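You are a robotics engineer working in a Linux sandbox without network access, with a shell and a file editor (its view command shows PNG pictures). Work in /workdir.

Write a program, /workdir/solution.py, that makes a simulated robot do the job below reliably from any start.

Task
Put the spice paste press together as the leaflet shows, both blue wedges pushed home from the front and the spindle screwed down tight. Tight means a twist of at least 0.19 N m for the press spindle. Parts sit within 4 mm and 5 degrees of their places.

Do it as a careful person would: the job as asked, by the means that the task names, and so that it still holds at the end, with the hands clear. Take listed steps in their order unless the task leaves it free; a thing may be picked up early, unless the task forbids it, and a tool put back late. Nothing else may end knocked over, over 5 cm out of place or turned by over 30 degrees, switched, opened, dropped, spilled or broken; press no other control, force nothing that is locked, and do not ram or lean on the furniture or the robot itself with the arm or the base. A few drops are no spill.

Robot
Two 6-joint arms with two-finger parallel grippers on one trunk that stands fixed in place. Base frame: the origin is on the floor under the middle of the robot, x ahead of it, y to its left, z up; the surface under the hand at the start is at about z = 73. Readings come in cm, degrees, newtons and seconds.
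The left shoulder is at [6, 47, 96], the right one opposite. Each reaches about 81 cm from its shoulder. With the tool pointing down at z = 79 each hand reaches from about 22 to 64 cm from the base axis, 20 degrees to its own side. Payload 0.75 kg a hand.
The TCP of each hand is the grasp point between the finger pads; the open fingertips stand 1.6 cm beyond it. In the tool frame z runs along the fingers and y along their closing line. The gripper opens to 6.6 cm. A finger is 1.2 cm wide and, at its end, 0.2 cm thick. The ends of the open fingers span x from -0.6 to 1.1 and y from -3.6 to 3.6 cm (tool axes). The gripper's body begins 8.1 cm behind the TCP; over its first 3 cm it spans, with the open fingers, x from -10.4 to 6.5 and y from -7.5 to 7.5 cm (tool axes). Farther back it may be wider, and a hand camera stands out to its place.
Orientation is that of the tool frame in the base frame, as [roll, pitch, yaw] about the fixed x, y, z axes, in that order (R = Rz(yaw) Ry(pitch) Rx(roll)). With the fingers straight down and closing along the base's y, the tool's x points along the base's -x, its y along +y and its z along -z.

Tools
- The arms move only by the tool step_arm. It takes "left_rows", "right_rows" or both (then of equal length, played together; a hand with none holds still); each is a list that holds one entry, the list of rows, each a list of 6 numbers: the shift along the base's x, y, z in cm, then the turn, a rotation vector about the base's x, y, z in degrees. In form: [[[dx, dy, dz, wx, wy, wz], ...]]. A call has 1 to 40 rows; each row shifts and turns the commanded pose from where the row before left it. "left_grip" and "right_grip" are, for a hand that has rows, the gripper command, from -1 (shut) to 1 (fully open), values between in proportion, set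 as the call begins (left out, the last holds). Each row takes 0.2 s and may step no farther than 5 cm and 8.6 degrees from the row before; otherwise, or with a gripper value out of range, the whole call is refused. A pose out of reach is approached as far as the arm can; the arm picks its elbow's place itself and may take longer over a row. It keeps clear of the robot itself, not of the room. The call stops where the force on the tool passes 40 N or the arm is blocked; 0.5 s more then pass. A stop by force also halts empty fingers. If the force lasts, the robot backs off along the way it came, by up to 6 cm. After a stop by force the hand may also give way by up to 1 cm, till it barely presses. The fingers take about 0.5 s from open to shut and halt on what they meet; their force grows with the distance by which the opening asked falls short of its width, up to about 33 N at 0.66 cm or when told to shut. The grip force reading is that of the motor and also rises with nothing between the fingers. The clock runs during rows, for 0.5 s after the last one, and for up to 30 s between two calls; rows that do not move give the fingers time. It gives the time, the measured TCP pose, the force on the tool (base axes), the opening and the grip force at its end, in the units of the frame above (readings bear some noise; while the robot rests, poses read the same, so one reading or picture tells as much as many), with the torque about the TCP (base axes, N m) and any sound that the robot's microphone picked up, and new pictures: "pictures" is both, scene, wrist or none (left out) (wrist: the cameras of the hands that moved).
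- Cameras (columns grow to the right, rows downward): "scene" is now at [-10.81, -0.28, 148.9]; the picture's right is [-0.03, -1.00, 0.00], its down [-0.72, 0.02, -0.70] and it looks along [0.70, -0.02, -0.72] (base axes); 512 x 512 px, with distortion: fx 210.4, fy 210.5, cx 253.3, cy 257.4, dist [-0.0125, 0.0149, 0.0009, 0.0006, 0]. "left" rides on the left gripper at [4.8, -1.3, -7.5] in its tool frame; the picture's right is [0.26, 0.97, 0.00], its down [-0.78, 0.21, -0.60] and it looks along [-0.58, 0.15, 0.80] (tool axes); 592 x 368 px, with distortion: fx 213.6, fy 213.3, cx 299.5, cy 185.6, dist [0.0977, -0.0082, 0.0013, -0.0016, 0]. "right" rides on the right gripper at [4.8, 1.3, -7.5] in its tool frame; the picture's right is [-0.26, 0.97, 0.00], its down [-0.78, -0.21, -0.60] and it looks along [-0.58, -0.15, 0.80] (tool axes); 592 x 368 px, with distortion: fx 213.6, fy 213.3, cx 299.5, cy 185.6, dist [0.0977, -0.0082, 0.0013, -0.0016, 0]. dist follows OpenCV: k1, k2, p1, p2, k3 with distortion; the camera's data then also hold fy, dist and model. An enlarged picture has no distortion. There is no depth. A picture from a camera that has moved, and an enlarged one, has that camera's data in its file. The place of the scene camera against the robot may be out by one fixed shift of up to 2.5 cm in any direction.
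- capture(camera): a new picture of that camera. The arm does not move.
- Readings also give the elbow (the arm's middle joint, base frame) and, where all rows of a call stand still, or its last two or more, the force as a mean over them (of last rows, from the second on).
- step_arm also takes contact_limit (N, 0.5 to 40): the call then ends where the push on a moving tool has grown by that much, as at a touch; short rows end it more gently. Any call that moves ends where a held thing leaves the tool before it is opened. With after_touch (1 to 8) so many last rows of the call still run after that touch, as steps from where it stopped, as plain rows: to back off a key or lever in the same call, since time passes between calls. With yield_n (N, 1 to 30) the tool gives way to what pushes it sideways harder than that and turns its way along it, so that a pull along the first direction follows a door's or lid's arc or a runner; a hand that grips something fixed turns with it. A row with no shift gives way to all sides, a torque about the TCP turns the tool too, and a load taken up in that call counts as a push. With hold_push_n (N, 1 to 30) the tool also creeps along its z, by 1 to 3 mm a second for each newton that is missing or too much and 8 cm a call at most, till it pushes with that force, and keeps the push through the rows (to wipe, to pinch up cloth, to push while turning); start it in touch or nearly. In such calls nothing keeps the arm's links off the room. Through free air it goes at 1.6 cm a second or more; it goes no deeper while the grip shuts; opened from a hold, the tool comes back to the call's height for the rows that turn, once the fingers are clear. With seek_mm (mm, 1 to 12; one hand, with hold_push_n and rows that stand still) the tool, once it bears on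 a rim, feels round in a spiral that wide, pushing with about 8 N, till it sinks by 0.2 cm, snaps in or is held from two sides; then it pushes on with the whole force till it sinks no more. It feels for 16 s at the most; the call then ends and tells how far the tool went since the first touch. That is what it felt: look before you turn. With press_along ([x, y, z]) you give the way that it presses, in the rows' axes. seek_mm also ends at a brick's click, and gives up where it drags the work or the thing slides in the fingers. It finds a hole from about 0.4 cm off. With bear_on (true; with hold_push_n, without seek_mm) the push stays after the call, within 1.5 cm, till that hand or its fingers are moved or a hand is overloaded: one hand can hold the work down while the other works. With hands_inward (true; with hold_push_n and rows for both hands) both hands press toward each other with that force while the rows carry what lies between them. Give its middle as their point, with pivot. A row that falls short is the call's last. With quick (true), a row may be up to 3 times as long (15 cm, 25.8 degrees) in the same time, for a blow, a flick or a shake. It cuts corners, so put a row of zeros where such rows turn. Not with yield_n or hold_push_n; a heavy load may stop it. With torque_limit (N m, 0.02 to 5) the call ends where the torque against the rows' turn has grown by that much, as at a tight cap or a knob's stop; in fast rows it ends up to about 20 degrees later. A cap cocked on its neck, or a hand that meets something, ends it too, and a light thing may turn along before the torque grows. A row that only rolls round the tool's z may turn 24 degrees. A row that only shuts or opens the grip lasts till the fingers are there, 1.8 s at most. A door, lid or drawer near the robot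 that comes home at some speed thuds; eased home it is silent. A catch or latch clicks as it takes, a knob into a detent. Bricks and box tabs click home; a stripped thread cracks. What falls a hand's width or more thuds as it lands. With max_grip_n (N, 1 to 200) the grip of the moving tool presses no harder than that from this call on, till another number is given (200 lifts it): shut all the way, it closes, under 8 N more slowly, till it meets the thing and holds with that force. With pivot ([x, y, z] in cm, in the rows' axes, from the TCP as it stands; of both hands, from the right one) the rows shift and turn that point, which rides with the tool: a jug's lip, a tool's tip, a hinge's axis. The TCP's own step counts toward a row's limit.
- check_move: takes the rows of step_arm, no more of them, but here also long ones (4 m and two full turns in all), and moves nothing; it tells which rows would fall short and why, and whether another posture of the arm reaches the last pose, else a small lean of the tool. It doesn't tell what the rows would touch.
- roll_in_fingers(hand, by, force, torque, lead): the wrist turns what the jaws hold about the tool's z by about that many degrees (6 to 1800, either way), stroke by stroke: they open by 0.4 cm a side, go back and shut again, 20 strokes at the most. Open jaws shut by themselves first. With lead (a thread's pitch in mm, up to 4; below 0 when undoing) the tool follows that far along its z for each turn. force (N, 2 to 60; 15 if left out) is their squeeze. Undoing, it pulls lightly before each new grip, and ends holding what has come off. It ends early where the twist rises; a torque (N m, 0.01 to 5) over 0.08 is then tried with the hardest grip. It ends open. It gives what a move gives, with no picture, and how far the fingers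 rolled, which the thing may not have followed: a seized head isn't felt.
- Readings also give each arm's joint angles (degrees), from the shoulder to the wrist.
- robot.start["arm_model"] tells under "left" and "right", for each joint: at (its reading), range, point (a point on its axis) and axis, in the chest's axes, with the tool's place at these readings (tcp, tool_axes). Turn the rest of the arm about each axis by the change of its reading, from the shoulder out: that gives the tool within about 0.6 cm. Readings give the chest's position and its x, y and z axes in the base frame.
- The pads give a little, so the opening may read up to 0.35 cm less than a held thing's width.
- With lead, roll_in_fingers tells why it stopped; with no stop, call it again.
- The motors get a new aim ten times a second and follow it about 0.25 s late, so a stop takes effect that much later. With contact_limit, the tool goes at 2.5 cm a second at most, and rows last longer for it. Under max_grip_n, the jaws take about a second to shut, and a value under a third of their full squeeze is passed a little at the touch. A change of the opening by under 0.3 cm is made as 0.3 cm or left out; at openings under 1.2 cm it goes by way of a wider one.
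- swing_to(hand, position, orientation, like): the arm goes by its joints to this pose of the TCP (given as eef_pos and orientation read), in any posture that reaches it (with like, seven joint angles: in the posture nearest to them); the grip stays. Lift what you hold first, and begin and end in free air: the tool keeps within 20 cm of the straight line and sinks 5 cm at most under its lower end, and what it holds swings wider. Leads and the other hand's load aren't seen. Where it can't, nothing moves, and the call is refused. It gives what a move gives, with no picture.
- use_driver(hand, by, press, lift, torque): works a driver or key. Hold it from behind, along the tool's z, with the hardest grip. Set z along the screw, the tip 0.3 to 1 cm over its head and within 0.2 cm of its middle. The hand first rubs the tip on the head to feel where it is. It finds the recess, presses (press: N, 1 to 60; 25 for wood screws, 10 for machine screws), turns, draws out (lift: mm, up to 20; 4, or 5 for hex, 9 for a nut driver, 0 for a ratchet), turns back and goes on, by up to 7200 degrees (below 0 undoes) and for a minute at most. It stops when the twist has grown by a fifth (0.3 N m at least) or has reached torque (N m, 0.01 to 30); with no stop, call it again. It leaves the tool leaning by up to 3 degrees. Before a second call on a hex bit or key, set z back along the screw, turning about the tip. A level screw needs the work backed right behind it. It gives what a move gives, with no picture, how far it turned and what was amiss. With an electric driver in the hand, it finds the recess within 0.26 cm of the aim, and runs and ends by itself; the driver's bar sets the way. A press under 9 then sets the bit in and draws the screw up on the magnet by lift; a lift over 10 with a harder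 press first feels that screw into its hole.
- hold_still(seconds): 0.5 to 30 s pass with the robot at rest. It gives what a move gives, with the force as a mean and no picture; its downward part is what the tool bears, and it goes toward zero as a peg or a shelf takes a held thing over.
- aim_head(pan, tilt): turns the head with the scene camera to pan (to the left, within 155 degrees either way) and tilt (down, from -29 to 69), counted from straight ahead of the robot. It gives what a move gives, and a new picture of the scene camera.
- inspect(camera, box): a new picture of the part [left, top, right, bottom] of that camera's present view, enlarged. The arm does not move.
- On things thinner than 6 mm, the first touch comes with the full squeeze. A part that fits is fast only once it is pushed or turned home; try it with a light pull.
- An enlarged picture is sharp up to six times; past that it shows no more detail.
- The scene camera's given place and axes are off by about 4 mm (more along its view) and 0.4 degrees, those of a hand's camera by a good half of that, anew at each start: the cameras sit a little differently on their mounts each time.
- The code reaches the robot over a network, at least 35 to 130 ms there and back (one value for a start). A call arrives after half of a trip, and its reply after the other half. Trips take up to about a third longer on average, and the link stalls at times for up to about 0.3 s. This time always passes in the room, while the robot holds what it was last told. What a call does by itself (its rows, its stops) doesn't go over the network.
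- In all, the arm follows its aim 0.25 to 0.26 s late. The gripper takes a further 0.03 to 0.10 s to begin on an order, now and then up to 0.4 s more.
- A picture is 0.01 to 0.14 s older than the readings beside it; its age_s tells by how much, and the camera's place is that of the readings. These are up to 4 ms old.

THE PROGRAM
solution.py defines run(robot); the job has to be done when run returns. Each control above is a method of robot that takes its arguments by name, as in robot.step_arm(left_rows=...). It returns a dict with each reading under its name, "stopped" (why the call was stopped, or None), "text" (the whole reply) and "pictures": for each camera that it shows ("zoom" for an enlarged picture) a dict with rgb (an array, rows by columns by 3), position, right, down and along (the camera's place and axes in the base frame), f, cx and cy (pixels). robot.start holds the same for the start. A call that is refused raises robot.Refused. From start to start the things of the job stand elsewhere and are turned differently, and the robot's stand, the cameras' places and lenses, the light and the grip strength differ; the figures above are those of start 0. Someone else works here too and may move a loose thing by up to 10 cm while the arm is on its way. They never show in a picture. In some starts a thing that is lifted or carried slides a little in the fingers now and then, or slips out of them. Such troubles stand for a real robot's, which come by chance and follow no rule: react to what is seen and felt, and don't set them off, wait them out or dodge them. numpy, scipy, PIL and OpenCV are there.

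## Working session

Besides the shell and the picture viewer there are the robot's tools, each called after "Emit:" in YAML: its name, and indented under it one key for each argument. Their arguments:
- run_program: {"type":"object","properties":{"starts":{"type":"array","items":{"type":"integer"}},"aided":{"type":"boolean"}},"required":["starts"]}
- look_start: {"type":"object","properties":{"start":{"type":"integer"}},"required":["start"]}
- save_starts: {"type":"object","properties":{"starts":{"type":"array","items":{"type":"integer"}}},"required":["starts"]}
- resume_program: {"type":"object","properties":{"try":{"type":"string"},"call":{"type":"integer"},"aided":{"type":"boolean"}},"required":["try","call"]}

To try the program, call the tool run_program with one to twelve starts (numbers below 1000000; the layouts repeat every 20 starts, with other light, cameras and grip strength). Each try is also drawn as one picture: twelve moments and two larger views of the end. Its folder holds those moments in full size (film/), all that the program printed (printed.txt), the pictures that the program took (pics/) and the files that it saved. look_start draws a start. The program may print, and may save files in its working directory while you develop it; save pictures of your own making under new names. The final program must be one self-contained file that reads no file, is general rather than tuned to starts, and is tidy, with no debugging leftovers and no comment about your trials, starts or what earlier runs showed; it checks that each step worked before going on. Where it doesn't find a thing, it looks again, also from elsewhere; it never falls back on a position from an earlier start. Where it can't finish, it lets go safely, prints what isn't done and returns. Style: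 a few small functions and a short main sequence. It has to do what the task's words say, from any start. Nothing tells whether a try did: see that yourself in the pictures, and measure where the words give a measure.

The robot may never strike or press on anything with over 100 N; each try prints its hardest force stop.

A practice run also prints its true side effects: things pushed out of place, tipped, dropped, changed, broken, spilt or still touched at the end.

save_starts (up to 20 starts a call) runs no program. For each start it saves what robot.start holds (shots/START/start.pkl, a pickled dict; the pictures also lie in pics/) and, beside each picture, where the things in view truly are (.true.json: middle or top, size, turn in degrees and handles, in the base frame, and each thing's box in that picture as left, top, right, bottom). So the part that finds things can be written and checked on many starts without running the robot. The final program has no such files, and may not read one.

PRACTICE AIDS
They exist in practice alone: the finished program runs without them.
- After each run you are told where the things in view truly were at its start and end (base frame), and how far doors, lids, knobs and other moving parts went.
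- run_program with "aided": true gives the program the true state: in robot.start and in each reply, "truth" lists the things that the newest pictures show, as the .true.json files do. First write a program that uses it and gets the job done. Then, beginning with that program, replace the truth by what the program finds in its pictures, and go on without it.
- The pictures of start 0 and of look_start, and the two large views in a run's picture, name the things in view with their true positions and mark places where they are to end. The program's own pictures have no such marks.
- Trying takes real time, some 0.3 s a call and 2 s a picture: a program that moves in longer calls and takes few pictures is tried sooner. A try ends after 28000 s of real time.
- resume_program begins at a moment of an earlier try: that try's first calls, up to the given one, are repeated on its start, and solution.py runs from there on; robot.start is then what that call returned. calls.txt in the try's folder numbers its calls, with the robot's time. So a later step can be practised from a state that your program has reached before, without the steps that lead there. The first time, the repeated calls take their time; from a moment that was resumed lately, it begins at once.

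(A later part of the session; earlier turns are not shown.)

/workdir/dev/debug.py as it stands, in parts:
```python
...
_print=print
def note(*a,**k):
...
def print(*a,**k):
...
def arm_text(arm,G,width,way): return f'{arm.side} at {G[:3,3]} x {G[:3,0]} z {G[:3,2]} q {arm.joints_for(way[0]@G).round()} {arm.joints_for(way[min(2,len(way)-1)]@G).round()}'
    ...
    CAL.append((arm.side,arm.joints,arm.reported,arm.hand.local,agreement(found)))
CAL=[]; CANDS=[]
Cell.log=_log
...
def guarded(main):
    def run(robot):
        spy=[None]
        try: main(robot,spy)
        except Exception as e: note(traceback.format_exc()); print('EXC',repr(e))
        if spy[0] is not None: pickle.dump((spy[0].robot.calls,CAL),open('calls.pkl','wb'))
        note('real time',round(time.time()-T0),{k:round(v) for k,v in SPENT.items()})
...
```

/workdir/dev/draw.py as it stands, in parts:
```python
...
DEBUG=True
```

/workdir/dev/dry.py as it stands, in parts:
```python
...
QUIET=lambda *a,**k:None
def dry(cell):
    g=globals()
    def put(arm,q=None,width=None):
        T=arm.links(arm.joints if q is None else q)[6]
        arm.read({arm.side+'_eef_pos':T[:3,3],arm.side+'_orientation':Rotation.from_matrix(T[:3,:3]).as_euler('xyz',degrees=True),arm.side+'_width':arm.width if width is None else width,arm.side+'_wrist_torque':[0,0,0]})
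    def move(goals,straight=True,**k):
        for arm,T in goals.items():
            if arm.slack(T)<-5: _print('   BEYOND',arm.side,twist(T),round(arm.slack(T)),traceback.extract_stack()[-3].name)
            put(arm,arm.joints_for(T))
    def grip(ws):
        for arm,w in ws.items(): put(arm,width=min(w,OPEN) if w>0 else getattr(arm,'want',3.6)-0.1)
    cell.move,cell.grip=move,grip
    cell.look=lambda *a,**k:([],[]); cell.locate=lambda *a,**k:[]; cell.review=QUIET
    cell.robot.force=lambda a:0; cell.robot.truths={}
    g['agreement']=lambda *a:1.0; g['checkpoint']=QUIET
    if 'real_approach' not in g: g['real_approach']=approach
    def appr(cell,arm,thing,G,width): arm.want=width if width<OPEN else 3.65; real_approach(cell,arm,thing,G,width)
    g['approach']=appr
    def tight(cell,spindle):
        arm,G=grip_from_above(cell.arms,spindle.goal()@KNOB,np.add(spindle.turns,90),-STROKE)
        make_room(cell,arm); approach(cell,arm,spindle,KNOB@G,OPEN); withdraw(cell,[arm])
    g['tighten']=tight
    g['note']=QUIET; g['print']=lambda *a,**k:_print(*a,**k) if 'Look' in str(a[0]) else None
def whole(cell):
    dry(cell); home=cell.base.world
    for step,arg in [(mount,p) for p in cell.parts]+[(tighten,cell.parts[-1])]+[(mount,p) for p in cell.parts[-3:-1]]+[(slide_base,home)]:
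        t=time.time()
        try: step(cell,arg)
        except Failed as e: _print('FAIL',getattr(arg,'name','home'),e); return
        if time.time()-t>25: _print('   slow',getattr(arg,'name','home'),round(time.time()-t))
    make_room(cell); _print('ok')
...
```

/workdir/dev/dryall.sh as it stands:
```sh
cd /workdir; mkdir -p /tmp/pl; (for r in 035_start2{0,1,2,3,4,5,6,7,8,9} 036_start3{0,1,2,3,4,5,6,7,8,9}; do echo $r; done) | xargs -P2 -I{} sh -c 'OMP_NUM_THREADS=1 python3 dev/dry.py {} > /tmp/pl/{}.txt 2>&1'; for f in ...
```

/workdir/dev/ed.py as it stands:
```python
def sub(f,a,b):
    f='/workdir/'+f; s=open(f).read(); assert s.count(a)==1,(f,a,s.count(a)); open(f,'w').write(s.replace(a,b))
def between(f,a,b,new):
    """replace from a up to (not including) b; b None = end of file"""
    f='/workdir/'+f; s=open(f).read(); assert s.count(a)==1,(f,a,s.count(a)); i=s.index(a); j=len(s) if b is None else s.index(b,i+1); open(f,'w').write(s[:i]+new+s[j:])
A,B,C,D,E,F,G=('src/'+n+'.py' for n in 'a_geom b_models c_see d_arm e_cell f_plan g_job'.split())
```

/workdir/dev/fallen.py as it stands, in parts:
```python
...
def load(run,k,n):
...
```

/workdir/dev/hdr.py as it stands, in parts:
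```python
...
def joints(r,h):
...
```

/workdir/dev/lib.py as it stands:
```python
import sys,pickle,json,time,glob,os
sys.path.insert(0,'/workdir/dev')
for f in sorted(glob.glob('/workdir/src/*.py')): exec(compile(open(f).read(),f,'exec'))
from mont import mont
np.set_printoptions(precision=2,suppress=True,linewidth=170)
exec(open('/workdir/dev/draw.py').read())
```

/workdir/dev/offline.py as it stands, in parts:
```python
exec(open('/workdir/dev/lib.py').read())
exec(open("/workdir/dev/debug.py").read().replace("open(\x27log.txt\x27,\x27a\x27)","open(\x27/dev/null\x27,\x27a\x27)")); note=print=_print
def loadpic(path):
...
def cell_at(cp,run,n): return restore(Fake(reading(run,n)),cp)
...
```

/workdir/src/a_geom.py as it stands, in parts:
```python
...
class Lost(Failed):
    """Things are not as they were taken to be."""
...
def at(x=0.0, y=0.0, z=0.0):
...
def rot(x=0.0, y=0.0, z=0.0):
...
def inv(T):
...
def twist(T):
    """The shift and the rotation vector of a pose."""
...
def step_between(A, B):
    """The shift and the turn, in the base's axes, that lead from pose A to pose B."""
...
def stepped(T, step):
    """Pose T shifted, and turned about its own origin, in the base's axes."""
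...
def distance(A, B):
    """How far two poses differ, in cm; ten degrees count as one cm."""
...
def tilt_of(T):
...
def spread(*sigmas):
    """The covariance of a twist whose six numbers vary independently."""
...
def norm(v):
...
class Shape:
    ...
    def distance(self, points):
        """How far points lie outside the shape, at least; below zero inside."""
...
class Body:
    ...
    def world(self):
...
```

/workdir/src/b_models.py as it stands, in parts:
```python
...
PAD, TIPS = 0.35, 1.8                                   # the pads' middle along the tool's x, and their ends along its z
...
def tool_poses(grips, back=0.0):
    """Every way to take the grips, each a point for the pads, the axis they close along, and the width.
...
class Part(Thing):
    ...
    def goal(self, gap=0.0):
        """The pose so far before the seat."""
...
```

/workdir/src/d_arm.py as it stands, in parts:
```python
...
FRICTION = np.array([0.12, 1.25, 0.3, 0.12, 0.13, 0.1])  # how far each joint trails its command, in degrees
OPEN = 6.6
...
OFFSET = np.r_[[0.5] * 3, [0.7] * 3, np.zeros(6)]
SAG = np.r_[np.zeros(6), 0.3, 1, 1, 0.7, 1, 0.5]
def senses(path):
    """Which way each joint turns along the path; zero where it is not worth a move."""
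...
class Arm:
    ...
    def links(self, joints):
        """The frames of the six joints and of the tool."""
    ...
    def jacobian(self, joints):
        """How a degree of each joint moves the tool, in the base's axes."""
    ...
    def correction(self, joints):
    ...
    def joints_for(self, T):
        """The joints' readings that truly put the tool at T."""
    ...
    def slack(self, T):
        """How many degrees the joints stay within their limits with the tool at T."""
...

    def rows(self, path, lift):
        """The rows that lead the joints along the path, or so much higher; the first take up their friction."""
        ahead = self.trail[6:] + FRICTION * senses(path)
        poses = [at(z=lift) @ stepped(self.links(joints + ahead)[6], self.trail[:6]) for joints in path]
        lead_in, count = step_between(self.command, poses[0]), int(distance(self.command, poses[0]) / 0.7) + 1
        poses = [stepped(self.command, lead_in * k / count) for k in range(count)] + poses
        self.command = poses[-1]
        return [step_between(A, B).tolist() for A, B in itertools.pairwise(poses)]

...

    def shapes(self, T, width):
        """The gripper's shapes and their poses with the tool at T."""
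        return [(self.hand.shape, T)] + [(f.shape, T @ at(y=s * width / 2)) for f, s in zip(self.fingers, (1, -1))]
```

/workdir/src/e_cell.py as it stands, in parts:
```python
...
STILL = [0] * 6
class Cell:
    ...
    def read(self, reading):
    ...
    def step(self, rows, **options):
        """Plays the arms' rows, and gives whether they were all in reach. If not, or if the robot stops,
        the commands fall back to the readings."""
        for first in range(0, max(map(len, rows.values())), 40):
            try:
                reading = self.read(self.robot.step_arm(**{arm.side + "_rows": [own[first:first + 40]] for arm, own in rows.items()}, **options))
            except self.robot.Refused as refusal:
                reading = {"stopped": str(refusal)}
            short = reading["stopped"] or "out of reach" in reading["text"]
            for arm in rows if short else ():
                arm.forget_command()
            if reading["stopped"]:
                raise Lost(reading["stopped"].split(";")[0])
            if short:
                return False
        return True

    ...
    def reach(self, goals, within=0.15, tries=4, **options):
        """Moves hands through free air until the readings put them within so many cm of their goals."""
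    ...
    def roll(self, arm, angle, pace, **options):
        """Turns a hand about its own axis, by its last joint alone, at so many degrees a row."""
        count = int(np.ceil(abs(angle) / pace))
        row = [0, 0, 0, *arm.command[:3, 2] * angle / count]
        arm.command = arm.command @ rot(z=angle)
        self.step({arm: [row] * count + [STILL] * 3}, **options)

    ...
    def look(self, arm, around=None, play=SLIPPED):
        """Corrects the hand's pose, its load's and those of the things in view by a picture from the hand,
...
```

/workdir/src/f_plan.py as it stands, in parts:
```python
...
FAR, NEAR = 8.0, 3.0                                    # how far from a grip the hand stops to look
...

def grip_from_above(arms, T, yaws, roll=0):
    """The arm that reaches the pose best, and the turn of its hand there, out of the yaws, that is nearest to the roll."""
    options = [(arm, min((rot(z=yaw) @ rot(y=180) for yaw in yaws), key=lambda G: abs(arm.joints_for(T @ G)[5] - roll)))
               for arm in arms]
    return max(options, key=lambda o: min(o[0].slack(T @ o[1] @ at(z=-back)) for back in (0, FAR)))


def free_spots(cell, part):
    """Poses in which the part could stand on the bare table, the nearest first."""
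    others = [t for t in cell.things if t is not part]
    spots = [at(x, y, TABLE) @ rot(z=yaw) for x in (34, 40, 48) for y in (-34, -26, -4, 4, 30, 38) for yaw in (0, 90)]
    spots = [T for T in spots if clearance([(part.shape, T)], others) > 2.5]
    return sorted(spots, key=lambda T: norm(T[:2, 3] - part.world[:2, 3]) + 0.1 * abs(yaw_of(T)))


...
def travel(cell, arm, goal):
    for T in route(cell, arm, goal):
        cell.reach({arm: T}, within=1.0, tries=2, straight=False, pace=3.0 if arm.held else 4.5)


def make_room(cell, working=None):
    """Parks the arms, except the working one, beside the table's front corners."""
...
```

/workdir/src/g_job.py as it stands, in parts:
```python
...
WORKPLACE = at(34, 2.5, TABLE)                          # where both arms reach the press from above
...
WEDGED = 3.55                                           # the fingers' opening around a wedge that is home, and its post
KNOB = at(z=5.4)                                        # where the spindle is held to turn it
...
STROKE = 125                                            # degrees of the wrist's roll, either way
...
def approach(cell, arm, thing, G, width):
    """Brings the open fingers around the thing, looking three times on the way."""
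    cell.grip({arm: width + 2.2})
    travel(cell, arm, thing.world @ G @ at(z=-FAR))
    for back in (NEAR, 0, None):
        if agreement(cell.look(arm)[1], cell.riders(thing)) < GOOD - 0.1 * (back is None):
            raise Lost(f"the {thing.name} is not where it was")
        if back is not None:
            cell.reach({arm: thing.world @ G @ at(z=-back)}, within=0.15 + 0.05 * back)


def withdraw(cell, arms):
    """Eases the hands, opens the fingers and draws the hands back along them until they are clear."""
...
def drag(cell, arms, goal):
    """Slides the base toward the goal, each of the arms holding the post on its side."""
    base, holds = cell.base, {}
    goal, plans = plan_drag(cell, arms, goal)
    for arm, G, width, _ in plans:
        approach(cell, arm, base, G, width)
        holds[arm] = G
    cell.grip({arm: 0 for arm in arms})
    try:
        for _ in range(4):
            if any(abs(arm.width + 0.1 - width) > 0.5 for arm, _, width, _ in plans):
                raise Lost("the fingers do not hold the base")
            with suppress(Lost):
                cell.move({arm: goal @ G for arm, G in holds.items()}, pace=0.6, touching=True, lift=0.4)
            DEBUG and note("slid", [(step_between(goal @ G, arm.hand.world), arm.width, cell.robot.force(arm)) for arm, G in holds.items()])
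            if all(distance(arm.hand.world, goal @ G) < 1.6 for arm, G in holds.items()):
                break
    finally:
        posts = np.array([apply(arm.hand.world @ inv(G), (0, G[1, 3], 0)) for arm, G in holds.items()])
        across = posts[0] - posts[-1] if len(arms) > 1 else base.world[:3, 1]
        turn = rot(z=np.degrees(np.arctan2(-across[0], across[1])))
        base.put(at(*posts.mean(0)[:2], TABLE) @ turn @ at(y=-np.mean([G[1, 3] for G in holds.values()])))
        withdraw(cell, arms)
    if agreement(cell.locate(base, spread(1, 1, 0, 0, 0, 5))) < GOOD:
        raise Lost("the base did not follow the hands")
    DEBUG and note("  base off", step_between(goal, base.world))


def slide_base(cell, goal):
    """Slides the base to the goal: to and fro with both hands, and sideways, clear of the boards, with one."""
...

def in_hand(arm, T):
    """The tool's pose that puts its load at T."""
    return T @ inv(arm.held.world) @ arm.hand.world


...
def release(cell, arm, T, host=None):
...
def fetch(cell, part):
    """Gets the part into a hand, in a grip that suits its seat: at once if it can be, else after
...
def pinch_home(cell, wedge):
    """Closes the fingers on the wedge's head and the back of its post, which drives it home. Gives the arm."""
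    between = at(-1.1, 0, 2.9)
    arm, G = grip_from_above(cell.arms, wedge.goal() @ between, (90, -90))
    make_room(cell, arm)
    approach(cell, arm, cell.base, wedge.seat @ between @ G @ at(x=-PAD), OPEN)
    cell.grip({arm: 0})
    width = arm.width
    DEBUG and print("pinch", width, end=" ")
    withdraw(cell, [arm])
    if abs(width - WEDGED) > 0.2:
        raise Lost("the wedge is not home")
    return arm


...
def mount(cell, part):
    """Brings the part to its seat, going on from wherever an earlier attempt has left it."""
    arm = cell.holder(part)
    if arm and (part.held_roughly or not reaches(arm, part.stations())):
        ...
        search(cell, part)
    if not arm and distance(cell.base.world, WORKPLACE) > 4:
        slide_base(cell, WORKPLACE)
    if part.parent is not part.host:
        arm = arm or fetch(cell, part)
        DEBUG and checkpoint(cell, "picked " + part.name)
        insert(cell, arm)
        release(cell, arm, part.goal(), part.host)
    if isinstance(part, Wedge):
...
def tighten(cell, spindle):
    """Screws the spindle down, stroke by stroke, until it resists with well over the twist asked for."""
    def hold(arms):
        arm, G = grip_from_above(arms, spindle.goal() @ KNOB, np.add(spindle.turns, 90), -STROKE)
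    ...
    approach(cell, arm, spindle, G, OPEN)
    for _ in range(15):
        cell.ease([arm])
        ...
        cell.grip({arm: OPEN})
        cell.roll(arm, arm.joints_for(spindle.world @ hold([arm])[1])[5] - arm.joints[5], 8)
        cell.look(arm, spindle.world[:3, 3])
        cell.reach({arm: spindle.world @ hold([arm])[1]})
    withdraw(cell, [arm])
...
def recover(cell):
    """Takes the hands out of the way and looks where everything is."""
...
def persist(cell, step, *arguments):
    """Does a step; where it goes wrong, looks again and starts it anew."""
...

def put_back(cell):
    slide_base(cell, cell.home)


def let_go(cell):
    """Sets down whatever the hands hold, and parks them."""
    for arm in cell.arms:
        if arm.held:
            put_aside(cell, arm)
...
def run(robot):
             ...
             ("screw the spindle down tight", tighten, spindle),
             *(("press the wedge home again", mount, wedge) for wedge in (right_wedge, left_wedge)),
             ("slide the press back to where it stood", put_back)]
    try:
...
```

```bash
cd /workdir; cat > /tmp/c.py <<'EOF'
exec(open('/workdir/dev/offline.py').read())
run='039_start40'
calls=pickle.load(open(f'/workdir/runs/{run}/calls.pkl','rb'))[0]
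cell=cell_at(f'/workdir/runs/{run}/cp0685.pkl',run,685); arm=cell.arms[0]
print('base',twist(cell.base.world),'trail',arm.trail,'err',twist(arm.correction(arm.joints)))
for k,nm,a,r in calls:
    if nm=='step_arm' and 'left_rows' in a and (683<k<712 or 812<k):
        rows=np.array(a['left_rows'][0]); arm.read(r)
        print(k,len(rows),'sum',rows.sum(0).round(1),'first',rows[0].round(2),'->',np.round(r['left_eef_pos'],1),arm.joints.round())
print([r['text'] for k,nm,a,r in calls if k==709][0])
for n in (708,729,813):
    c=cell_at(f'/workdir/runs/{run}/cp{n:04d}.pkl',run,n); print(n,c.arms[0].trail)
EOF
python3 /tmp/c.py
```

```text
base [32.95  2.66 73.    0.   -0.    0.43] trail [ 0.04 -1.01 -0.27  0.04  5.28  0.14 -0.7  -4.48  3.71 -0.16 -4.31  4.5 ] err [ 0.68  1.21 -0.21 -0.75  0.74  2.66]
684 8 sum [ 0.4 -0.2  5.8 -1.  -1.7 -0.2] first [ 0.23 -0.13  0.49 -0.33 -0.56 -0.05] -> [49.6 25.3 80.3] [-28.  35.  90.   4.  50. 147.]
686 22 sum [-25.3 -27.2  14.8   0.8  14.   -0.5] first [-0.14  0.05 -0.54  0.3   0.53  0.03] -> [25.2 -2.2 96.8] [-67.  39.  48.  -4.  95. 110.]
687 5 sum [ 1.7 -4.2 -3.3  0.9 -1.6  0.3] first [ 0.18  0.24 -0.25  0.03 -0.04  0.  ] -> [26.9 -6.1 93.7] [-67.  59.  17.  -3. 106. 109.]
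691 9 sum [-0.7 -1.7  3.6 -5.2  1.3 -4.3] first [-0.05 -0.27  0.54 -0.74  0.23 -0.59] -> [26.8 -6.3 94.2] [-67.  61.  11.  -4. 109. 109.]
692 9 sum [-0.6 -1.6  3.1 -4.7  1.2 -3.9] first [-0.05 -0.28  0.55 -0.75  0.23 -0.58] -> [26.7 -6.4 94.6] [-68.  61.  11.  -4. 109. 109.]
693 10 sum [-0.5 -1.5  2.6 -4.1  1.1 -3.8] first [-0.05 -0.27  0.55 -0.75  0.23 -0.58] -> [26.5 -6.5 94.7] [-68.  61.  11.  -5. 109. 110.]
697 10 sum [-0.3 -1.2  2.6 -3.6  0.5 -2.8] first [-0.05 -0.27  0.55 -0.75  0.22 -0.57] -> [26.4 -6.6 94.8] [-67.  61.  11.  -5. 109. 110.]
698 10 sum [-0.3 -1.2  2.5 -3.3  0.4 -2.4] first [-0.05 -0.28  0.55 -0.75  0.22 -0.57] -> [26.3 -6.6 94.9] [-67.  61.  11.  -5. 109. 111.]
699 11 sum [-0.2 -1.1  2.5 -3.1  0.1 -1.6] first [-0.05 -0.27  0.55 -0.76  0.22 -0.56] -> [26.2 -6.7 94.9] [-67.  61.  11.  -6. 109. 111.]
703 11 sum [-0.  -1.1  2.5 -2.8 -0.5 -1.4] first [-0.05 -0.27  0.55 -0.76  0.22 -0.56] -> [26.  -6.8 95. ] [-67.  61.  11.  -7. 109. 112.]
704 12 sum [ 0.1 -1.   2.4 -2.3 -1.  -0.5] first [-0.05 -0.27  0.55 -0.76  0.22 -0.55] -> [25.9 -6.9 95.1] [-67.  61.  11.  -7. 108. 112.]
705 12 sum [ 0.2 -0.9  2.3 -1.9 -1.3 -0.2] first [-0.05 -0.27  0.55 -0.77  0.22 -0.55] -> [25.8 -7.  95.2] [-67.  61.  11.  -7. 108. 112.]
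709 40 sum [11.6 30.2 15.7  6.   7.2 97.2] first [-0.02 -0.26  0.55 -0.77  0.22 -0.51] -> [25.8 -7.1 95.6] [-67.  60.  11.  -8. 108. 112.]
710 40 sum [11.6 30.3 15.4  6.1  8.  97.4] first [-0.02 -0.26  0.55 -0.77  0.21 -0.51] -> [25.7 -7.3 96.5] [-67.  59.  11.  -8. 107. 113.]
814 35 sum [  7.3  40.2 -18.4  22.  -15.7  15.5] first [-0.07 -0.17  0.57 -0.83  0.11 -0.35] -> [ 22.5 -10.2 105.9] [-66.  52.  11. -24. 100. 122.]
815 35 sum [  7.5  40.3 -18.6  22.5 -15.9  16. ] first [-0.07 -0.17  0.57 -0.83  0.11 -0.34] -> [ 22.4 -10.2 106.6] [-66.  51.  11. -24. 100. 122.]
816 38 sum [  8.4  39.9 -26.7  23.6 -14.6  16.3] first [-0.07 -0.16  0.57 -0.83  0.11 -0.33] -> [ 22.2  -9.9 108.9] [-66.  49.  11. -25.  99. 123.]
817 39 sum [  8.6  39.7 -28.9  26.  -13.3  17.4] first [-0.08 -0.14  0.57 -0.83  0.1  -0.32] -> [ 22.2 -10.2 108.2] [-66.  50.  11. -25.  99. 123.]
819 40 sum [  5.3  26.  -19.   13.8 -12.   10.3] first [-0.08 -0.15  0.57 -0.83  0.1  -0.31] -> [ 22.2 -10.4 108.4] [-66.  50.  11. -26.  99. 123.]
820 40 sum [  5.3  26.1 -19.2  14.2 -11.9  10.3] first [-0.08 -0.14  0.57 -0.83  0.09 -0.31] -> [ 22.  -10.2 109.7] [-66.  49.  11. -26.  98. 124.]
821 40 sum [  5.3  25.5 -19.6  14.8 -11.4  10.6] first [-0.08 -0.14  0.58 -0.83  0.09 -0.3 ] -> [ 21.8 -10.5 109.5] [-66.  49.  11. -27.  98. 124.]
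822 40 sum [  5.4  25.7 -19.5  15.1 -11.8  10.8] first [-0.08 -0.14  0.58 -0.84  0.09 -0.29] -> [ 21.7 -10.5 110. ] [-66.  49.  11. -27.  98. 124.]
823 40 sum [ 1.3  8.3 -4.5  1.3 -3.7  2.3] first [-0.09 -0.13  0.58 -0.84  0.09 -0.28] -> [ 21.6 -10.5 110.2] [-66.  48.  11. -28.  97. 124.]
825 7 sum [-0.6 -1.2  2.9 -4.9  1.2 -2.1] first [-0.13 -0.25  0.58 -0.98  0.23 -0.43] -> [ 21.3 -10.7 111.5] [-66.  47.  11. -29.  96. 125.]
826 1 sum [0 0 0 0 0 0] first [0 0 0 0 0 0] -> [ 21.2 -10.6 112. ] [-66.  47.  11. -29.  96. 125.]
827 10 sum [-0.6  0.   5.5 -6.6  0.4 -2. ] first [-0.1  -0.08  0.6  -0.83  0.06 -0.25] -> [ 21.1 -10.6 112.1] [-66.  47.  11. -29.  96. 125.]
828 10 sum [ 0.1  2.   6.9 -6.   0.7 -1.9] first [-0.11 -0.1   0.6  -0.86  0.1  -0.27] -> [ 21.  -10.8 112.6] [-66.  47.  11. -30.  96. 125.]
829 10 sum [ 0.2  2.1  6.5 -4.8  0.3 -1.5] first [-0.11 -0.1   0.6  -0.85  0.11 -0.25] -> [ 21.  -10.7 112.8] [-66.  47.  11. -30.  96. 125.]
830 40 sum [  9.1  46.7  -2.9  36.2  49.1 148.6] first [-0.11 -0.12  0.67 -0.97  0.11 -0.25] -> [ 20.8 -10.7 113.5] [-66.  46.  11. -31.  95. 126.]
831 40 sum [ 10.1  45.4  -2.9  36.2  49.8 143.8] first [-0.1  -0.1   0.58 -0.84  0.09 -0.2 ] -> [ 20.7 -10.8 113.9] [-66.  46.  11. -31.  95. 126.]
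time: 990.7
left_eef_pos: [25.82, -7.08, 95.6]
left_orientation: [176.5, 6.3, -2.4]
left_force: [0.2, -1.0, -4.4]
left_wrist_torque: [0.07, -0.07, 0.05]
left_width: 1.29
left_gripper_force: 20.1
left_joint angles: [67.4, 59.9, 0.0, 11.5, 7.5, 107.9, -112.5]
left_elbow: [17.08, 20.3, 105.9]
left hand out of reach, approached as far as the arm can: row 2 (row 2: the arm is stretched; short by 0.7 cm and 1.0 degrees)
right_eef_pos: [22.84, -42.83, 104.22]
right_orientation: [176.8, -0.1, -177.8]
right_force: [0.8, -0.2, 0.0]
right_wrist_torque: [0.02, 0.0, 0.0]
right_width: 5.26
right_gripper_force: 0.0
right_joint angles: [10.3, -36.0, 0.0, 125.2, 3.1, 90.4, 8.0]
right_elbow: [-6.61, -49.29, 123.79]
left joints allow a turn about the tool's z of: [60.0, -280.0]
chest position: [-0.02, 0.02, 95.99]
chest axes: [[1.0, 0.0, 0.0], [0.0, 1.0, 0.0], [0.0, 0.0, 1.0]]
head pan, tilt: [0.0, 50.1]
stops so far: 1, the hardest at 40 N
708 [ 0.03 -1.3  -0.01 -0.31  4.68 -0.44 -0.82 -4.37  3.28  1.01 -3.21  3.53]
729 [ 0.03 -1.3  -0.01 -0.31  4.68 -0.44 -0.82 -4.37  3.28  1.01 -3.21  3.53]
813 [ 0.03 -1.3  -0.01 -0.31  4.68 -0.44 -0.82 -4.37  3.28  1.01 -3.21  3.53]
```

```bash
cd /workdir; cat > /tmp/c.py <<'EOF'
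import pickle,glob,numpy as np
np.set_printoptions(precision=1,suppress=True,linewidth=200)
for f in sorted(glob.glob('/workdir/runs/039_start40/cp*.pkl'))[:26]:
    d=pickle.load(open(f,'rb')); print(d['n'],d['arms'][0][3][0],d['arms'][1][3][0])
for s in range(41,50):
    f=sorted(glob.glob(f'/workdir/runs/039_start{s}/cp*.pkl'))[-2]
    d=pickle.load(open(f,'rb')); print(s,d['n'],d['arms'][0][3][0],d['arms'][1][3][0])
EOF
python3 /tmp/c.py; sed -n '53p' runs/039_start40/log.txt; grep -c "out of reach" runs/039_start4*/log.txt
```

```text
9 [ 0.1 -0.3 -0.3  0.4 -0.   0.  -0.   0.6  0.5  0.3 -0.2 -0. ] [ 0.1  0.1 -0.5 -0.6 -0.3  0.   0.   0.2  0.4 -0.2 -0.4  0. ]
49 [-0.1  0.2 -0.5  0.6 -0.2  0.8 -0.3 -1.5 -0.3  0.2 -0.7  0.4] [-0.   0.1 -0.5 -0.6  0.3 -1.3  0.2  0.1  0.6 -0.2 -0.4 -1.3]
54 [ 0.   0.2 -0.5  0.6 -0.4  0.7 -0.2 -1.7 -0.1  0.2 -0.6  0.5] [-0.   0.1 -0.5 -0.6  0.3 -1.3  0.2  0.1  0.6 -0.2 -0.4 -1.3]
64 [ 0.1  0.1 -0.2  0.3 -0.2  0.7 -0.3 -0.   0.3  0.2  0.2  0.3] [-0.   0.1 -0.5 -0.6  0.3 -1.3  0.2  0.1  0.6 -0.2 -0.4 -1.3]
99 [ 0.1  0.  -0.3  0.2 -0.4  0.6 -0.3 -0.9 -0.7  0.6 -0.1  0.3] [-0.   0.1 -0.5 -0.6  0.3 -1.3  0.2  0.1  0.6 -0.2 -0.4 -1.3]
109 [ 0.1  0.  -0.3  0.2 -0.4  0.6 -0.3 -0.9 -0.7  0.6 -0.1  0.3] [-0.3  0.3 -0.6 -0.4  0.4 -1.4  0.5 -0.4 -0.4 -0.6 -0.7 -1.5]
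187 [ 0.4 -0.9 -1.  -0.3  0.5  2.1 -1.8 -3.7  0.   3.2  3.3  3.4] [ 0.6 -0.4 -0.9 -0.3  0.7 -2.6  0.4 -1.1  0.8  1.   0.8 -1.6]
226 [ 0.5 -0.3 -1.2 -0.3  0.9  1.9 -2.  -4.1  0.6  1.3 -1.9  4.2] [ 0.6 -0.4 -0.9 -0.3  0.7 -2.6  0.4 -1.1  0.8  1.   0.8 -1.6]
237 [ 0.6 -0.4 -0.8  0.5  2.3  2.6 -2.4 -4.3  1.8  2.7  0.7  3.2] [ 0.6 -0.4 -0.9 -0.3  0.7 -2.6  0.4 -1.1  0.8  1.   0.8 -1.6]
276 [ 0.9 -0.5 -0.8  0.8  3.9  1.9 -2.  -4.1  1.5  0.  -2.2  4.8] [ 0.6 -0.4 -0.9 -0.3  0.7 -2.6  0.4 -1.1  0.8  1.   0.8 -1.6]
292 [ 0.4 -1.3 -0.5  1.4  4.4  1.7 -1.9 -6.   1.5  1.3 -2.1  4.4] [ 0.2 -0.4 -0.5  0.4  1.1 -1.2  0.1 -1.5  0.9  0.3 -1.6 -1. ]
326 [ 0.4 -1.3 -0.5  1.4  4.4  1.7 -1.9 -6.   1.5  1.3 -2.1  4.4] [ 0.2 -0.  -0.2  0.3  0.7 -0.7  0.4 -1.9  1.1 -0.6 -0.4  0.1]
338 [ 0.4 -1.3 -0.5  1.4  4.4  1.7 -1.9 -6.   1.5  1.3 -2.1  4.4] [ 0.4 -0.2 -0.3  0.6  0.3 -1.   0.1 -1.   0.8  0.3 -0.6 -0.3]
371 [ 0.4 -1.3 -0.5  1.4  4.4  1.7 -1.9 -6.   1.5  1.3 -2.1  4.4] [ 0.3  0.1 -0.4 -0.5  0.8 -0.1  0.4 -1.2 -0.2 -0.5 -0.3  0.1]
385 [ 0.4 -1.3 -0.5  1.4  4.4  1.7 -1.9 -6.   1.5  1.3 -2.1  4.4] [-0.1  0.1 -1.  -0.8  0.2  0.5 -0.1 -1.9  0.9  0.1 -1.8 -0. ]
417 [ 0.4 -1.3 -0.5  1.4  4.4  1.7 -1.9 -6.   1.5  1.3 -2.1  4.4] [-0.   0.3 -0.8 -1.2  0.2  0.6 -0.4 -1.9  0.5  0.4 -0.2  0.1]
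428 [ 0.4 -1.3 -0.5  1.4  4.4  1.7 -1.9 -6.   1.5  1.3 -2.1  4.4] [-0.2  0.3 -0.9 -1.3 -0.1  0.7 -0.5 -2.   0.8  0.2 -1.9 -0.2]
460 [ 0.4 -1.3 -0.5  1.4  4.4  1.7 -1.9 -6.   1.5  1.3 -2.1  4.4] [-0.3  0.4 -0.9 -1.4  0.3  0.6 -0.6 -2.   0.7  0.5 -0.6 -0.4]
502 [ 0.4 -1.3 -0.5  1.4  4.4  1.7 -1.9 -6.   1.5  1.3 -2.1  4.4] [-0.1  0.4 -0.6 -1.2  0.6  0.7 -0.5 -0.7  0.1 -0.1 -0.8  0.2]
529 [ 0.4 -1.3 -0.5  1.4  4.4  1.7 -1.9 -6.   1.5  1.3 -2.1  4.4] [-0.2  0.1 -0.8 -1.2  0.4  0.8 -0.2 -1.8 -0.6  0.  -0.2  0.2]
561 [ 0.4 -1.3 -0.5  1.4  4.4  1.7 -1.9 -6.   1.5  1.3 -2.1  4.4] [ 0.3  0.1 -1.  -1.3  0.4  0.6  0.  -1.5  0.4  0.1 -0.1  0.2]
614 [ 0.4 -1.3 -0.5  1.4  4.4  1.7 -1.9 -6.   1.5  1.3 -2.1  4.4] [ 0.2  0.1 -1.1 -1.2  0.4  0.5  0.2 -2.2  0.1 -0.  -0.   0.4]
629 [ 0.4 -1.3 -0.5  1.4  4.4  1.7 -1.9 -6.   1.5  1.3 -2.1  4.4] [-0.3  0.1 -1.1 -0.2 -0.4  0.9 -0.6 -1.9 -0.5  1.7 -0.2 -0.6]
669 [ 0.4 -1.3 -0.5  1.4  4.4  1.7 -1.9 -6.   1.5  1.3 -2.1  4.4] [-0.3 -0.  -1.2  0.5 -0.6  0.7 -0.3 -1.8 -0.3  0.6 -0.3 -0. ]
685 [ 0.  -1.  -0.3  0.   5.3  0.1 -0.7 -4.5  3.7 -0.2 -4.3  4.5] [-0.4  0.  -1.1  0.1 -0.1  0.6 -0.2 -0.8 -0.1 -0.5 -0.4  0.1]
708 [ 0.  -1.3 -0.  -0.3  4.7 -0.4 -0.8 -4.4  3.3  1.  -3.2  3.5] [-0.4  0.  -1.1  0.1 -0.1  0.6 -0.2 -0.8 -0.1 -0.5 -0.4  0.1]
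41 880 [ 0.7  0.3 -1.   0.1 -0.3 -0.  -0.3 -1.1  0.1 -1.5  0.7  1. ] [ 0.3  0.3 -0.4  0.4 -0.  -0.4  0.7 -0.5  0.4 -1.   0.5  1. ]
42 799 [ 0.7  0.5 -1.   0.4 -0.4 -0.  -0.3 -1.  -0.1 -1.5  0.5  0.6] [ 0.3  0.4 -0.2  0.5 -0.1  0.3  0.6 -0.2  0.5 -0.8  0.2  1.2]
43 823 [ 0.4  0.5 -1.   0.3 -0.2 -0.6 -0.1 -0.9 -0.5 -1.5  0.5  0.7] [ 0.3  0.3 -0.4  0.5 -0.1  0.4  0.8 -0.4  1.  -1.2 -0.   1.2]
44 862 [ 0.5  0.5 -1.1  0.1 -0.5 -1.8 -0.3 -0.9 -0.7 -1.5  1.4 -0.5] [ 0.2 -0.2 -0.3  0.4  0.1  0.6  0.8 -0.2  0.6 -1.2  0.4  1.2]
45 894 [ 0.6  0.4 -1.   0.3 -0.7 -2.3 -0.2 -0.9 -0.3 -1.7  0.9 -0.8] [ 0.3 -0.1 -0.6  0.7  0.4  0.6  0.8 -0.6  0.6 -1.4  0.1  1.7]
46 807 [ 0.5  0.3 -0.9 -0.  -0.6 -2.7 -0.  -0.8 -0.5 -1.7  1.2 -1.2] [ 0.2  0.4 -0.5  0.9  0.2  1.   0.9 -0.4  0.6 -1.7  0.6  2.6]
47 832 [ 0.5  0.4 -0.5  0.3  0.1 -1.8 -0.3 -0.8  0.5 -1.3 -0.5 -0.7] [ 0.4  0.4 -0.2  0.5  0.1  0.7  0.6 -0.2  0.9 -1.5  0.1  1.7]
48 823 [ 0.5  0.3 -0.7  0.2 -0.3 -0.2 -0.2 -0.7  0.1 -1.4  0.1  0.9] [ 0.3  0.3 -0.6  0.4 -0.   0.1  0.8 -0.3  0.5 -1.1  0.3  1. ]
49 878 [ 0.5  0.3 -1.   0.  -0.1 -1.1 -0.1 -1.  -0.3 -1.4  0.7  0.1] [ 0.3  0.4 -0.7  0.6  0.3  0.8  0.9 -0.5  0.7 -1.5  0.1  1.8]
   !! call 109 step_arm ['stops so far: 1, the hardest at 40 N', 'stopped in row 7 (right hand): the force on the tool passed its limit at 40 N (the readings are from after the stop) (hand on the other arm); the commanded pose is now the measured one']
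runs/039_start40/log.txt:61
runs/039_start41/log.txt:0
runs/039_start42/log.txt:0
runs/039_start43/log.txt:0
runs/039_start44/log.txt:0
runs/039_start45/log.txt:0
runs/039_start46/log.txt:0
runs/039_start47/log.txt:0
runs/039_start48/log.txt:0
runs/039_start49/log.txt:0
```

```bash
cd /workdir; cp -r src /tmp/src_039; python3 - <<'EOF'
exec(open('/workdir/dev/ed.py').read())
between(D,'    def rows(self, path, lift):','    def shapes(self','''    def command_for(self, joints):
        """The command under which the joints come to rest there, but for their friction."""
        return at(*self.trail[:3]) @ self.links(joints + self.trail[6:])[6] @ rot(*self.trail[3:6])

    def rows(self, path, lift):
        """The rows that lead the joints along the path, or so much higher; the first take up their friction."""
        poses = [at(z=lift) @ self.command_for(joints + FRICTION * senses(path)) for joints in path]
        lead_in, count = step_between(self.command, poses[0]), int(distance(self.command, poses[0]) / 0.7) + 1
        poses = [stepped(self.command, lead_in * k / count) for k in range(count)] + poses
        self.command = poses[-1]
        return [step_between(A, B).tolist() for A, B in itertools.pairwise(poses)]

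    def learn_trail(self, path):
        """Learns how the arm trails its command from where it has ended after the path, in free air."""
        J, way = self.jacobian(self.joints), norm(path[-1] - path[0])
        H = np.c_[block_diag(np.eye(3), self.reported[:3, :3]), J]
        cov = self.trail_cov + np.diag(OFFSET ** 2 * (0.002 + 0.0001 * way) + SAG ** 2 * (0.0025 + 0.0007 * way))
        noise = spread(*[0.08] * 6) + J @ spread(*FRICTION * np.where(senses(path), 0.15, 0.7)) @ J.T
        gain = cov @ H.T @ np.linalg.inv(H @ cov @ H.T + noise)
        DEBUG and MISSES.append((self.side, way, step_between(self.reported, self.links(path[-1])[6])))
        self.trail = self.trail + gain @ step_between(self.reported, self.links(path[-1])[6])
        self.trail[6:] = np.clip(self.trail[6:], -3 * SAG[6:], 3 * SAG[6:])
        self.trail_cov = cov - gain @ H @ cov

    def forget_command(self):
        """Takes the command to be what holds the arm where it is, as the robot sets it after a stop."""
        self.trail[:6] = 0
        self.command, self.trail_cov = self.command_for(self.joints), self.trail_cov + np.diag((2 * OFFSET) ** 2)

''')
sub(E,"            for arm in rows if short else ():","            for arm in self.arms if short else ():")
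sub(E,'''        row = [0, 0, 0, *arm.command[:3, 2] * angle / count]
        arm.command = arm.command @ rot(z=angle)
        self.step({arm: [row] * count + [STILL] * 3}, **options)''','''        turn = np.r_[0, 0, 0, angle * (arm.command @ rot(*-arm.trail[3:6]))[:3, 2]]
        arm.command = stepped(arm.command, turn)
        self.step({arm: [(turn / count).tolist()] * count + [STILL] * 3}, **options)''')
sub(F,'''        cell.reach({arm: T}, within=1.0, tries=2, straight=False, pace=3.0 if arm.held else 4.5)
''','''        cell.reach({arm: T}, within=1.0, tries=3, straight=False, pace=3.0 if arm.held else 4.5)
        if distance(arm.hand.world, T) > 3:
            raise Lost(f"the {arm.side} hand did not get where it was sent")
''')
between(F,'def grip_from_above(','def free_spots','''def easiest(options, T):
    """Out of pairs of an arm and a grip from pose T, the steepest one that is well within reach."""
    def ease_of(arm, G):
        return min(20, *(arm.slack(T @ G @ at(z=-back)) for back in (0, FAR))) + 0.1 * tilt_of(T @ G)

    return max(options, key=lambda option: ease_of(*option))


''')
sub(G,'''    base, holds = cell.base, {}
    goal, plans''','''    base, holds = cell.base, {}
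    make_room(cell)
    goal, plans''')
sub(G,'''def in_hand(arm, T):''','''def bring_near(cell):
    if distance(cell.base.world, WORKPLACE) > 4:
        slide_base(cell, WORKPLACE)


def in_hand(arm, T):''')
sub(G,'''    cell.look(arm)
    release(cell, arm, stepped''','''    cell.look(arm)
    if distance(part.world, spot) > 2:
        raise Lost(f"the {part.name} could not be set down")
    release(cell, arm, stepped''')
sub(G,'''    between = at(-1.1, 0, 2.9)
    arm, G = grip_from_above(cell.arms, wedge.goal() @ between, (90, -90))
    make_room(cell, arm)
    approach(cell, arm, cell.base, wedge.seat @ between @ G @ at(x=-PAD), OPEN)
''','''    grips = [wedge.seat @ G for G, _ in tool_poses([((-1.1, 0, 1.15), X, WEDGED)], TIPS) if tilt_of(G) > 140]
    arm, G = easiest(itertools.product(cell.arms, grips), cell.base.world)
    DEBUG and note("pinch", arm_text(arm, G, 0, [cell.base.world]))
    make_room(cell, arm)
    approach(cell, arm, cell.base, G, OPEN)
''')
sub(G,'''    if not arm and distance(cell.base.world, WORKPLACE) > 4:
        slide_base(cell, WORKPLACE)
    if part.parent is not part.host:
        arm = arm or fetch(cell, part)
''','''    if part.parent is not part.host:
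        if not arm:
            bring_near(cell)
            arm = fetch(cell, part)
''')
between(G,'    def hold(arms):','    for _ in range(15):','''    def wound_back(arm):
        """The grip on the knob that leaves the wrist the most to turn."""
        grips = [KNOB @ rot(z=turn + 90) @ rot(y=180) for turn in spindle.turns]
        return min(grips, key=lambda G: abs(arm.joints_for(spindle.world @ G)[5] + STROKE))

    bring_near(cell)
    arm, G = easiest([(arm, wound_back(arm)) for arm in cell.arms], spindle.world)
    make_room(cell, arm)
    approach(cell, arm, spindle, G, OPEN)
''')
sub(G,"arm.joints_for(spindle.world @ hold([arm])[1])[5]","arm.joints_for(spindle.world @ wound_back(arm))[5]")
sub(G,"cell.reach({arm: spindle.world @ hold([arm])[1]})","cell.reach({arm: spindle.world @ wound_back(arm)})")
sub(G,'''def put_back(cell):
    slide_base(cell, cell.home)
''','''def put_back(cell):
    """Slides the press back to where it stood; the job does not hang on that."""
    try:
        persist(cell, slide_base, cell.home)
    except Failed as trouble:
        print(f"The press is not back where it stood: {trouble}.")
        recover(cell)
''')
sub(G,'''             *(("press the wedge home again", mount, wedge) for wedge in (right_wedge, left_wedge)),
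             ("slide the press back to where it stood", put_back)]''','''             ("slide the press back", put_back),
             *(("press the wedge home again", mount, wedge) for wedge in (right_wedge, left_wedge))]''')
sub('dev/debug.py',"CAL=[]; CANDS=[]","CAL=[]; CANDS=[]; MISSES=[]")
sub('dev/debug.py',"pickle.dump((spy[0].robot.calls,CAL),","pickle.dump((spy[0].robot.calls,CAL,MISSES),")
sub('dev/dry.py',"        arm,G=grip_from_above(cell.arms,spindle.goal()@KNOB,np.add(spindle.turns,90),-STROKE)\n        make_room(cell,arm); approach(cell,arm,spindle,KNOB@G,OPEN); withdraw(cell,[arm])",
"        wb=lambda arm:min([KNOB@rot(z=t+90)@rot(y=180) for t in spindle.turns],key=lambda G:abs(arm.joints_for(spindle.world@G)[5]+STROKE))\n        arm,G=easiest([(a,wb(a)) for a in cell.arms],spindle.world); _print('T',arm.side[0],round(arm.slack(spindle.world@G)),end=' ')\n        make_room(cell,arm); approach(cell,arm,spindle,G,OPEN); withdraw(cell,[arm])")
sub('dev/dry.py',"+[(mount,p) for p in cell.parts[-3:-1]]+[(slide_base,home)]","+[(slide_base,home)]+[(mount,p) for p in cell.parts[-3:-1]]")
sub('dev/dry.py',"g['note']=QUIET;","g['note']=lambda *a,**k:_print('P',a[1].split()[0][0],a[1].split(' z ')[1].split(' q ')[0],a[1].split(' q ')[1].split(']')[0],end=' ') if a[0]=='pinch' else None;")
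EOF
sed -i 's/cut -c1-150/cut -c1-330/' dev/dryall.sh; grep -h "^stroke" runs/039_start41/log.txt | head -3; grep -B3 -m1 "^stroke" runs/039_start4*/log.txt | grep -o "start4.*look@[0-9]* [lr]" | awk '{print $1,$NF}' | uniq; timeout 570 bash dev/dryall.sh
```

```text
stroke 273 4.3 0.04147951842115908 [-0.01 -0.    0.25 -0.02  0.11 88.07]
stroke 240 4.13 0.14222436653461581 [  -0.02   -0.02    0.07   -0.04   -0.22 -151.77]
stroke 240 4.13 0.13631297398484546 [ -0.02  -0.02  -0.14  -0.29  -0.   -29.75]
start41/log.txt- l
start42/log.txt- l
start43/log.txt- l
start44/log.txt- l
start45/log.txt- l
start46/log.txt- l
start47/log.txt- l
start48/log.txt- l
start49/log.txt- l
035_start20.txt P r [ 0. 0. -1.] [ 55. 28. 82. 0. 70. 145. P l [ 0. 0. -1.] [-52. 22. 92. 0. 65. 38. T l 22 P r [ 0. 0.26 -0.97] [ 36. 46. 53. 13. 73. 123. P l [ 0. -0.26 -0.97] [-34. 44. 56. -13. 72. 60. ok
035_start21.txt P r [ 0. 0. -1.] [ 55. 28. 82. 0. 70. 145. P l [ 0. 0. -1.] [-52. 22. 92. 0. 65. 38. T l 22 P r [ 0. 0.13 -0.99] [ 34. 41. 61. 6. 74. 123. P l [ 0. -0.38 -0.92] [-36. 45. 55. -20. 67. 60. ok
035_start22.txt P r [ 0. 0. -1.] [ 55. 28. 82. 0. 70. 145. P l [ 0. 0. -1.] [-52. 22. 92. 0. 65. 38. T l 22 P r [ 0. 0.26 -0.97] [ 37. 46. 52. 13. 73. 124. P l [ 0. -0.13 -0.99] [ -36. 44. 55. -6. 77. -124. ok
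035_start23.txt P r [ 0. 0. -1.] [ 55. 28. 82. 0. 70. 145. P l [ 0. 0. -1.] [-52. 22. 92. 0. 65. 38. T l 22 P r [ 0. 0.61 -0.79] [ 35. 47. 58. 37. 57. 109. P l [ 0. 0. -1.] [-33. 41. 60. 0. 79. 57. ok
035_start24.txt P r [ 0. 0. -1.] [ 55. 28. 82. 0. 70. 145. P l [ 0. 0. -1.] [-52. 22. 92. 0. 65. 38. T l 22 P r [ 0. 0.61 -0.79] [ 27. 50. 53. 37. 64. 104. P l [ 0. -0.5 -0.87] [-26. 47. 54. -29. 67. 72. ok
035_start25.txt P r [ 0. 0. -1.] [ 55. 28. 82. 0. 70. 145. P l [ 0. 0. -1.] [-52. 22. 92. 0. 65. 38. T l 22 P r [ 0. 0.38 -0.92] [ 34. 46. 54. 20. 68. 118. P l [ 0. -0.26 -0.97] [-32. 43. 58. -13. 72. 61. ok
035_start26.txt P r [ 0. 0. -1.] [ 55. 28. 82. 0. 70. 145. P l [ 0. 0. -1.] [-52. 22. 92. 0. 65. 38. T l 22 P r [ 0. 0.38 -0.92] [ 34. 48. 51. 20. 70. 119. P l [ 0. -0.26 -0.97] [-32. 44. 56. -13. 73. 61. ok
035_start27.txt P r [ 0. 0. -1.] [ 55. 28. 82. 0. 70. 145. P l [ 0. 0. -1.] [-52. 22. 92. 0. 65. 38. T l 22 P r [ 0. 0.38 -0.92] [ 27. 46. 53. 21. 71. 112. P l [ 0. -0.61 -0.79] [ -28. 50. 52. -37. 63. -106. ok
035_start28.txt P r [ 0. 0. -1.] [ 55. 28. 82. 0. 70. 145. P l [ 0. 0. -1.] [-52. 22. 92. 0. 65. 38. T l 22 P r [ 0. 0.61 -0.79] [ 27. 51. 51. 37. 64. 105. P l [ 0. -0.5 -0.87] [-26. 47. 54. -29. 68. 73. ok
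035_start29.txt P r [ 0. 0. -1.] [ 55. 28. 82. 0. 70. 145. P l [ 0. 0. -1.] [-52. 22. 92. 0. 65. 38. T l 22 P r [ 0. 0.5 -0.87] [ 36. 49. 52. 27. 64. 117. P l [ 0. -0.13 -0.99] [-31. 40. 62. -7. 74. 60. ok
036_start30.txt P r [ 0. 0. -1.] [ 55. 28. 82. 0. 70. 145. P l [ 0. 0. -1.] [-52. 22. 92. 0. 65. 38. T l 22 P r [ 0. 0.61 -0.79] [ 32. 48. 56. 37. 59. 108. P l [ 0. -0.13 -0.99] [-31. 44. 55. -7. 77. 60. ok
036_start31.txt P r [ 0. 0. -1.] [ 55. 28. 82. 0. 70. 145. P l [ 0. 0. -1.] [-52. 22. 92. 0. 65. 38. T l 22 P r [ 0. 0.61 -0.79] [ 27. 49. 54. 37. 63. 104. P l [ 0. -0.38 -0.92] [ -28. 48. 51. -21. 72. -113. ok
036_start32.txt P r [ 0. 0. -1.] [ 55. 28. 82. 0. 70. 145. P l [ 0. 0. -1.] [-52. 22. 92. 0. 65. 38. T l 22 P r [ 0. 0.38 -0.92] [ 33. 44. 58. 20. 67. 117. P l [ 0. -0.26 -0.97] [-34. 44. 56. -13. 72. 59. ok
036_start33.txt P r [ 0. 0. -1.] [ 55. 28. 82. 0. 70. 145. P l [ 0. 0. -1.] [-52. 22. 92. 0. 65. 38. T l 22 P r [ 0. 0.13 -0.99] [ 35. 44. 55. 6. 77. 123. P l [ 0. -0.38 -0.92] [-35. 45. 55. -20. 68. 60. ok
036_start34.txt P r [ 0. 0. -1.] [ 55. 28. 82. 0. 70. 145. P l [ 0. 0. -1.] [-52. 22. 92. 0. 65. 38. T l 22 P r [ 0. 0.61 -0.79] [ 28. 50. 51. 37. 64. 106. P l [ 0. -0.38 -0.92] [-28. 48. 51. -21. 72. 67. ok
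036_start35.txt P r [ 0. 0. -1.] [ 55. 28. 82. 0. 70. 145. P l [ 0. 0. -1.] [-52. 22. 92. 0. 65. 38. T l 22 P r [ 0. 0.26 -0.97] [ 37. 46. 53. 13. 73. 124. P l [ 0. -0.13 -0.99] [-36. 44. 55. -6. 77. 55. ok
036_start36.txt P r [ 0. 0. -1.] [ 55. 28. 82. 0. 70. 145. P l [ 0. 0. -1.] [-52. 22. 92. 0. 65. 38. T l 22 P r [ 0. 0.38 -0.92] [ 33. 46. 54. 20. 69. 118. P l [ 0. -0.26 -0.97] [-33. 46. 53. -13. 74. 60. ok
036_start37.txt P r [ 0. 0. -1.] [ 55. 28. 82. 0. 70. 145. P l [ 0. 0. -1.] [-52. 22. 92. 0. 65. 38. T l 22 P r [ 0. 0.61 -0.79] [ 27. 48. 55. 38. 63. 103. P l [ 0. -0.38 -0.92] [ -28. 47. 52. -21. 71. -114. ok
036_start38.txt P r [ 0. 0. -1.] [ 55. 28. 82. 0. 70. 145. P l [ 0. 0. -1.] [-52. 22. 92. 0. 65. 38. T l 22 P r [ 0. 0.26 -0.97] [ 36. 47. 50. 12. 74. 124. P l [ 0. -0.26 -0.97] [-33. 42. 59. -13. 71. 60. ok
036_start39.txt P r [ 0. 0. -1.] [ 55. 28. 82. 0. 70. 145. P l [ 0. 0. -1.] [-52. 22. 92. 0. 65. 38. T l 22 P r [ 0. 0.26 -0.97] [ 36. 43. 58. 13. 71. 123. P l [ 0. -0.13 -0.99] [ -37. 44. 55. -6. 77. -126. ok
```

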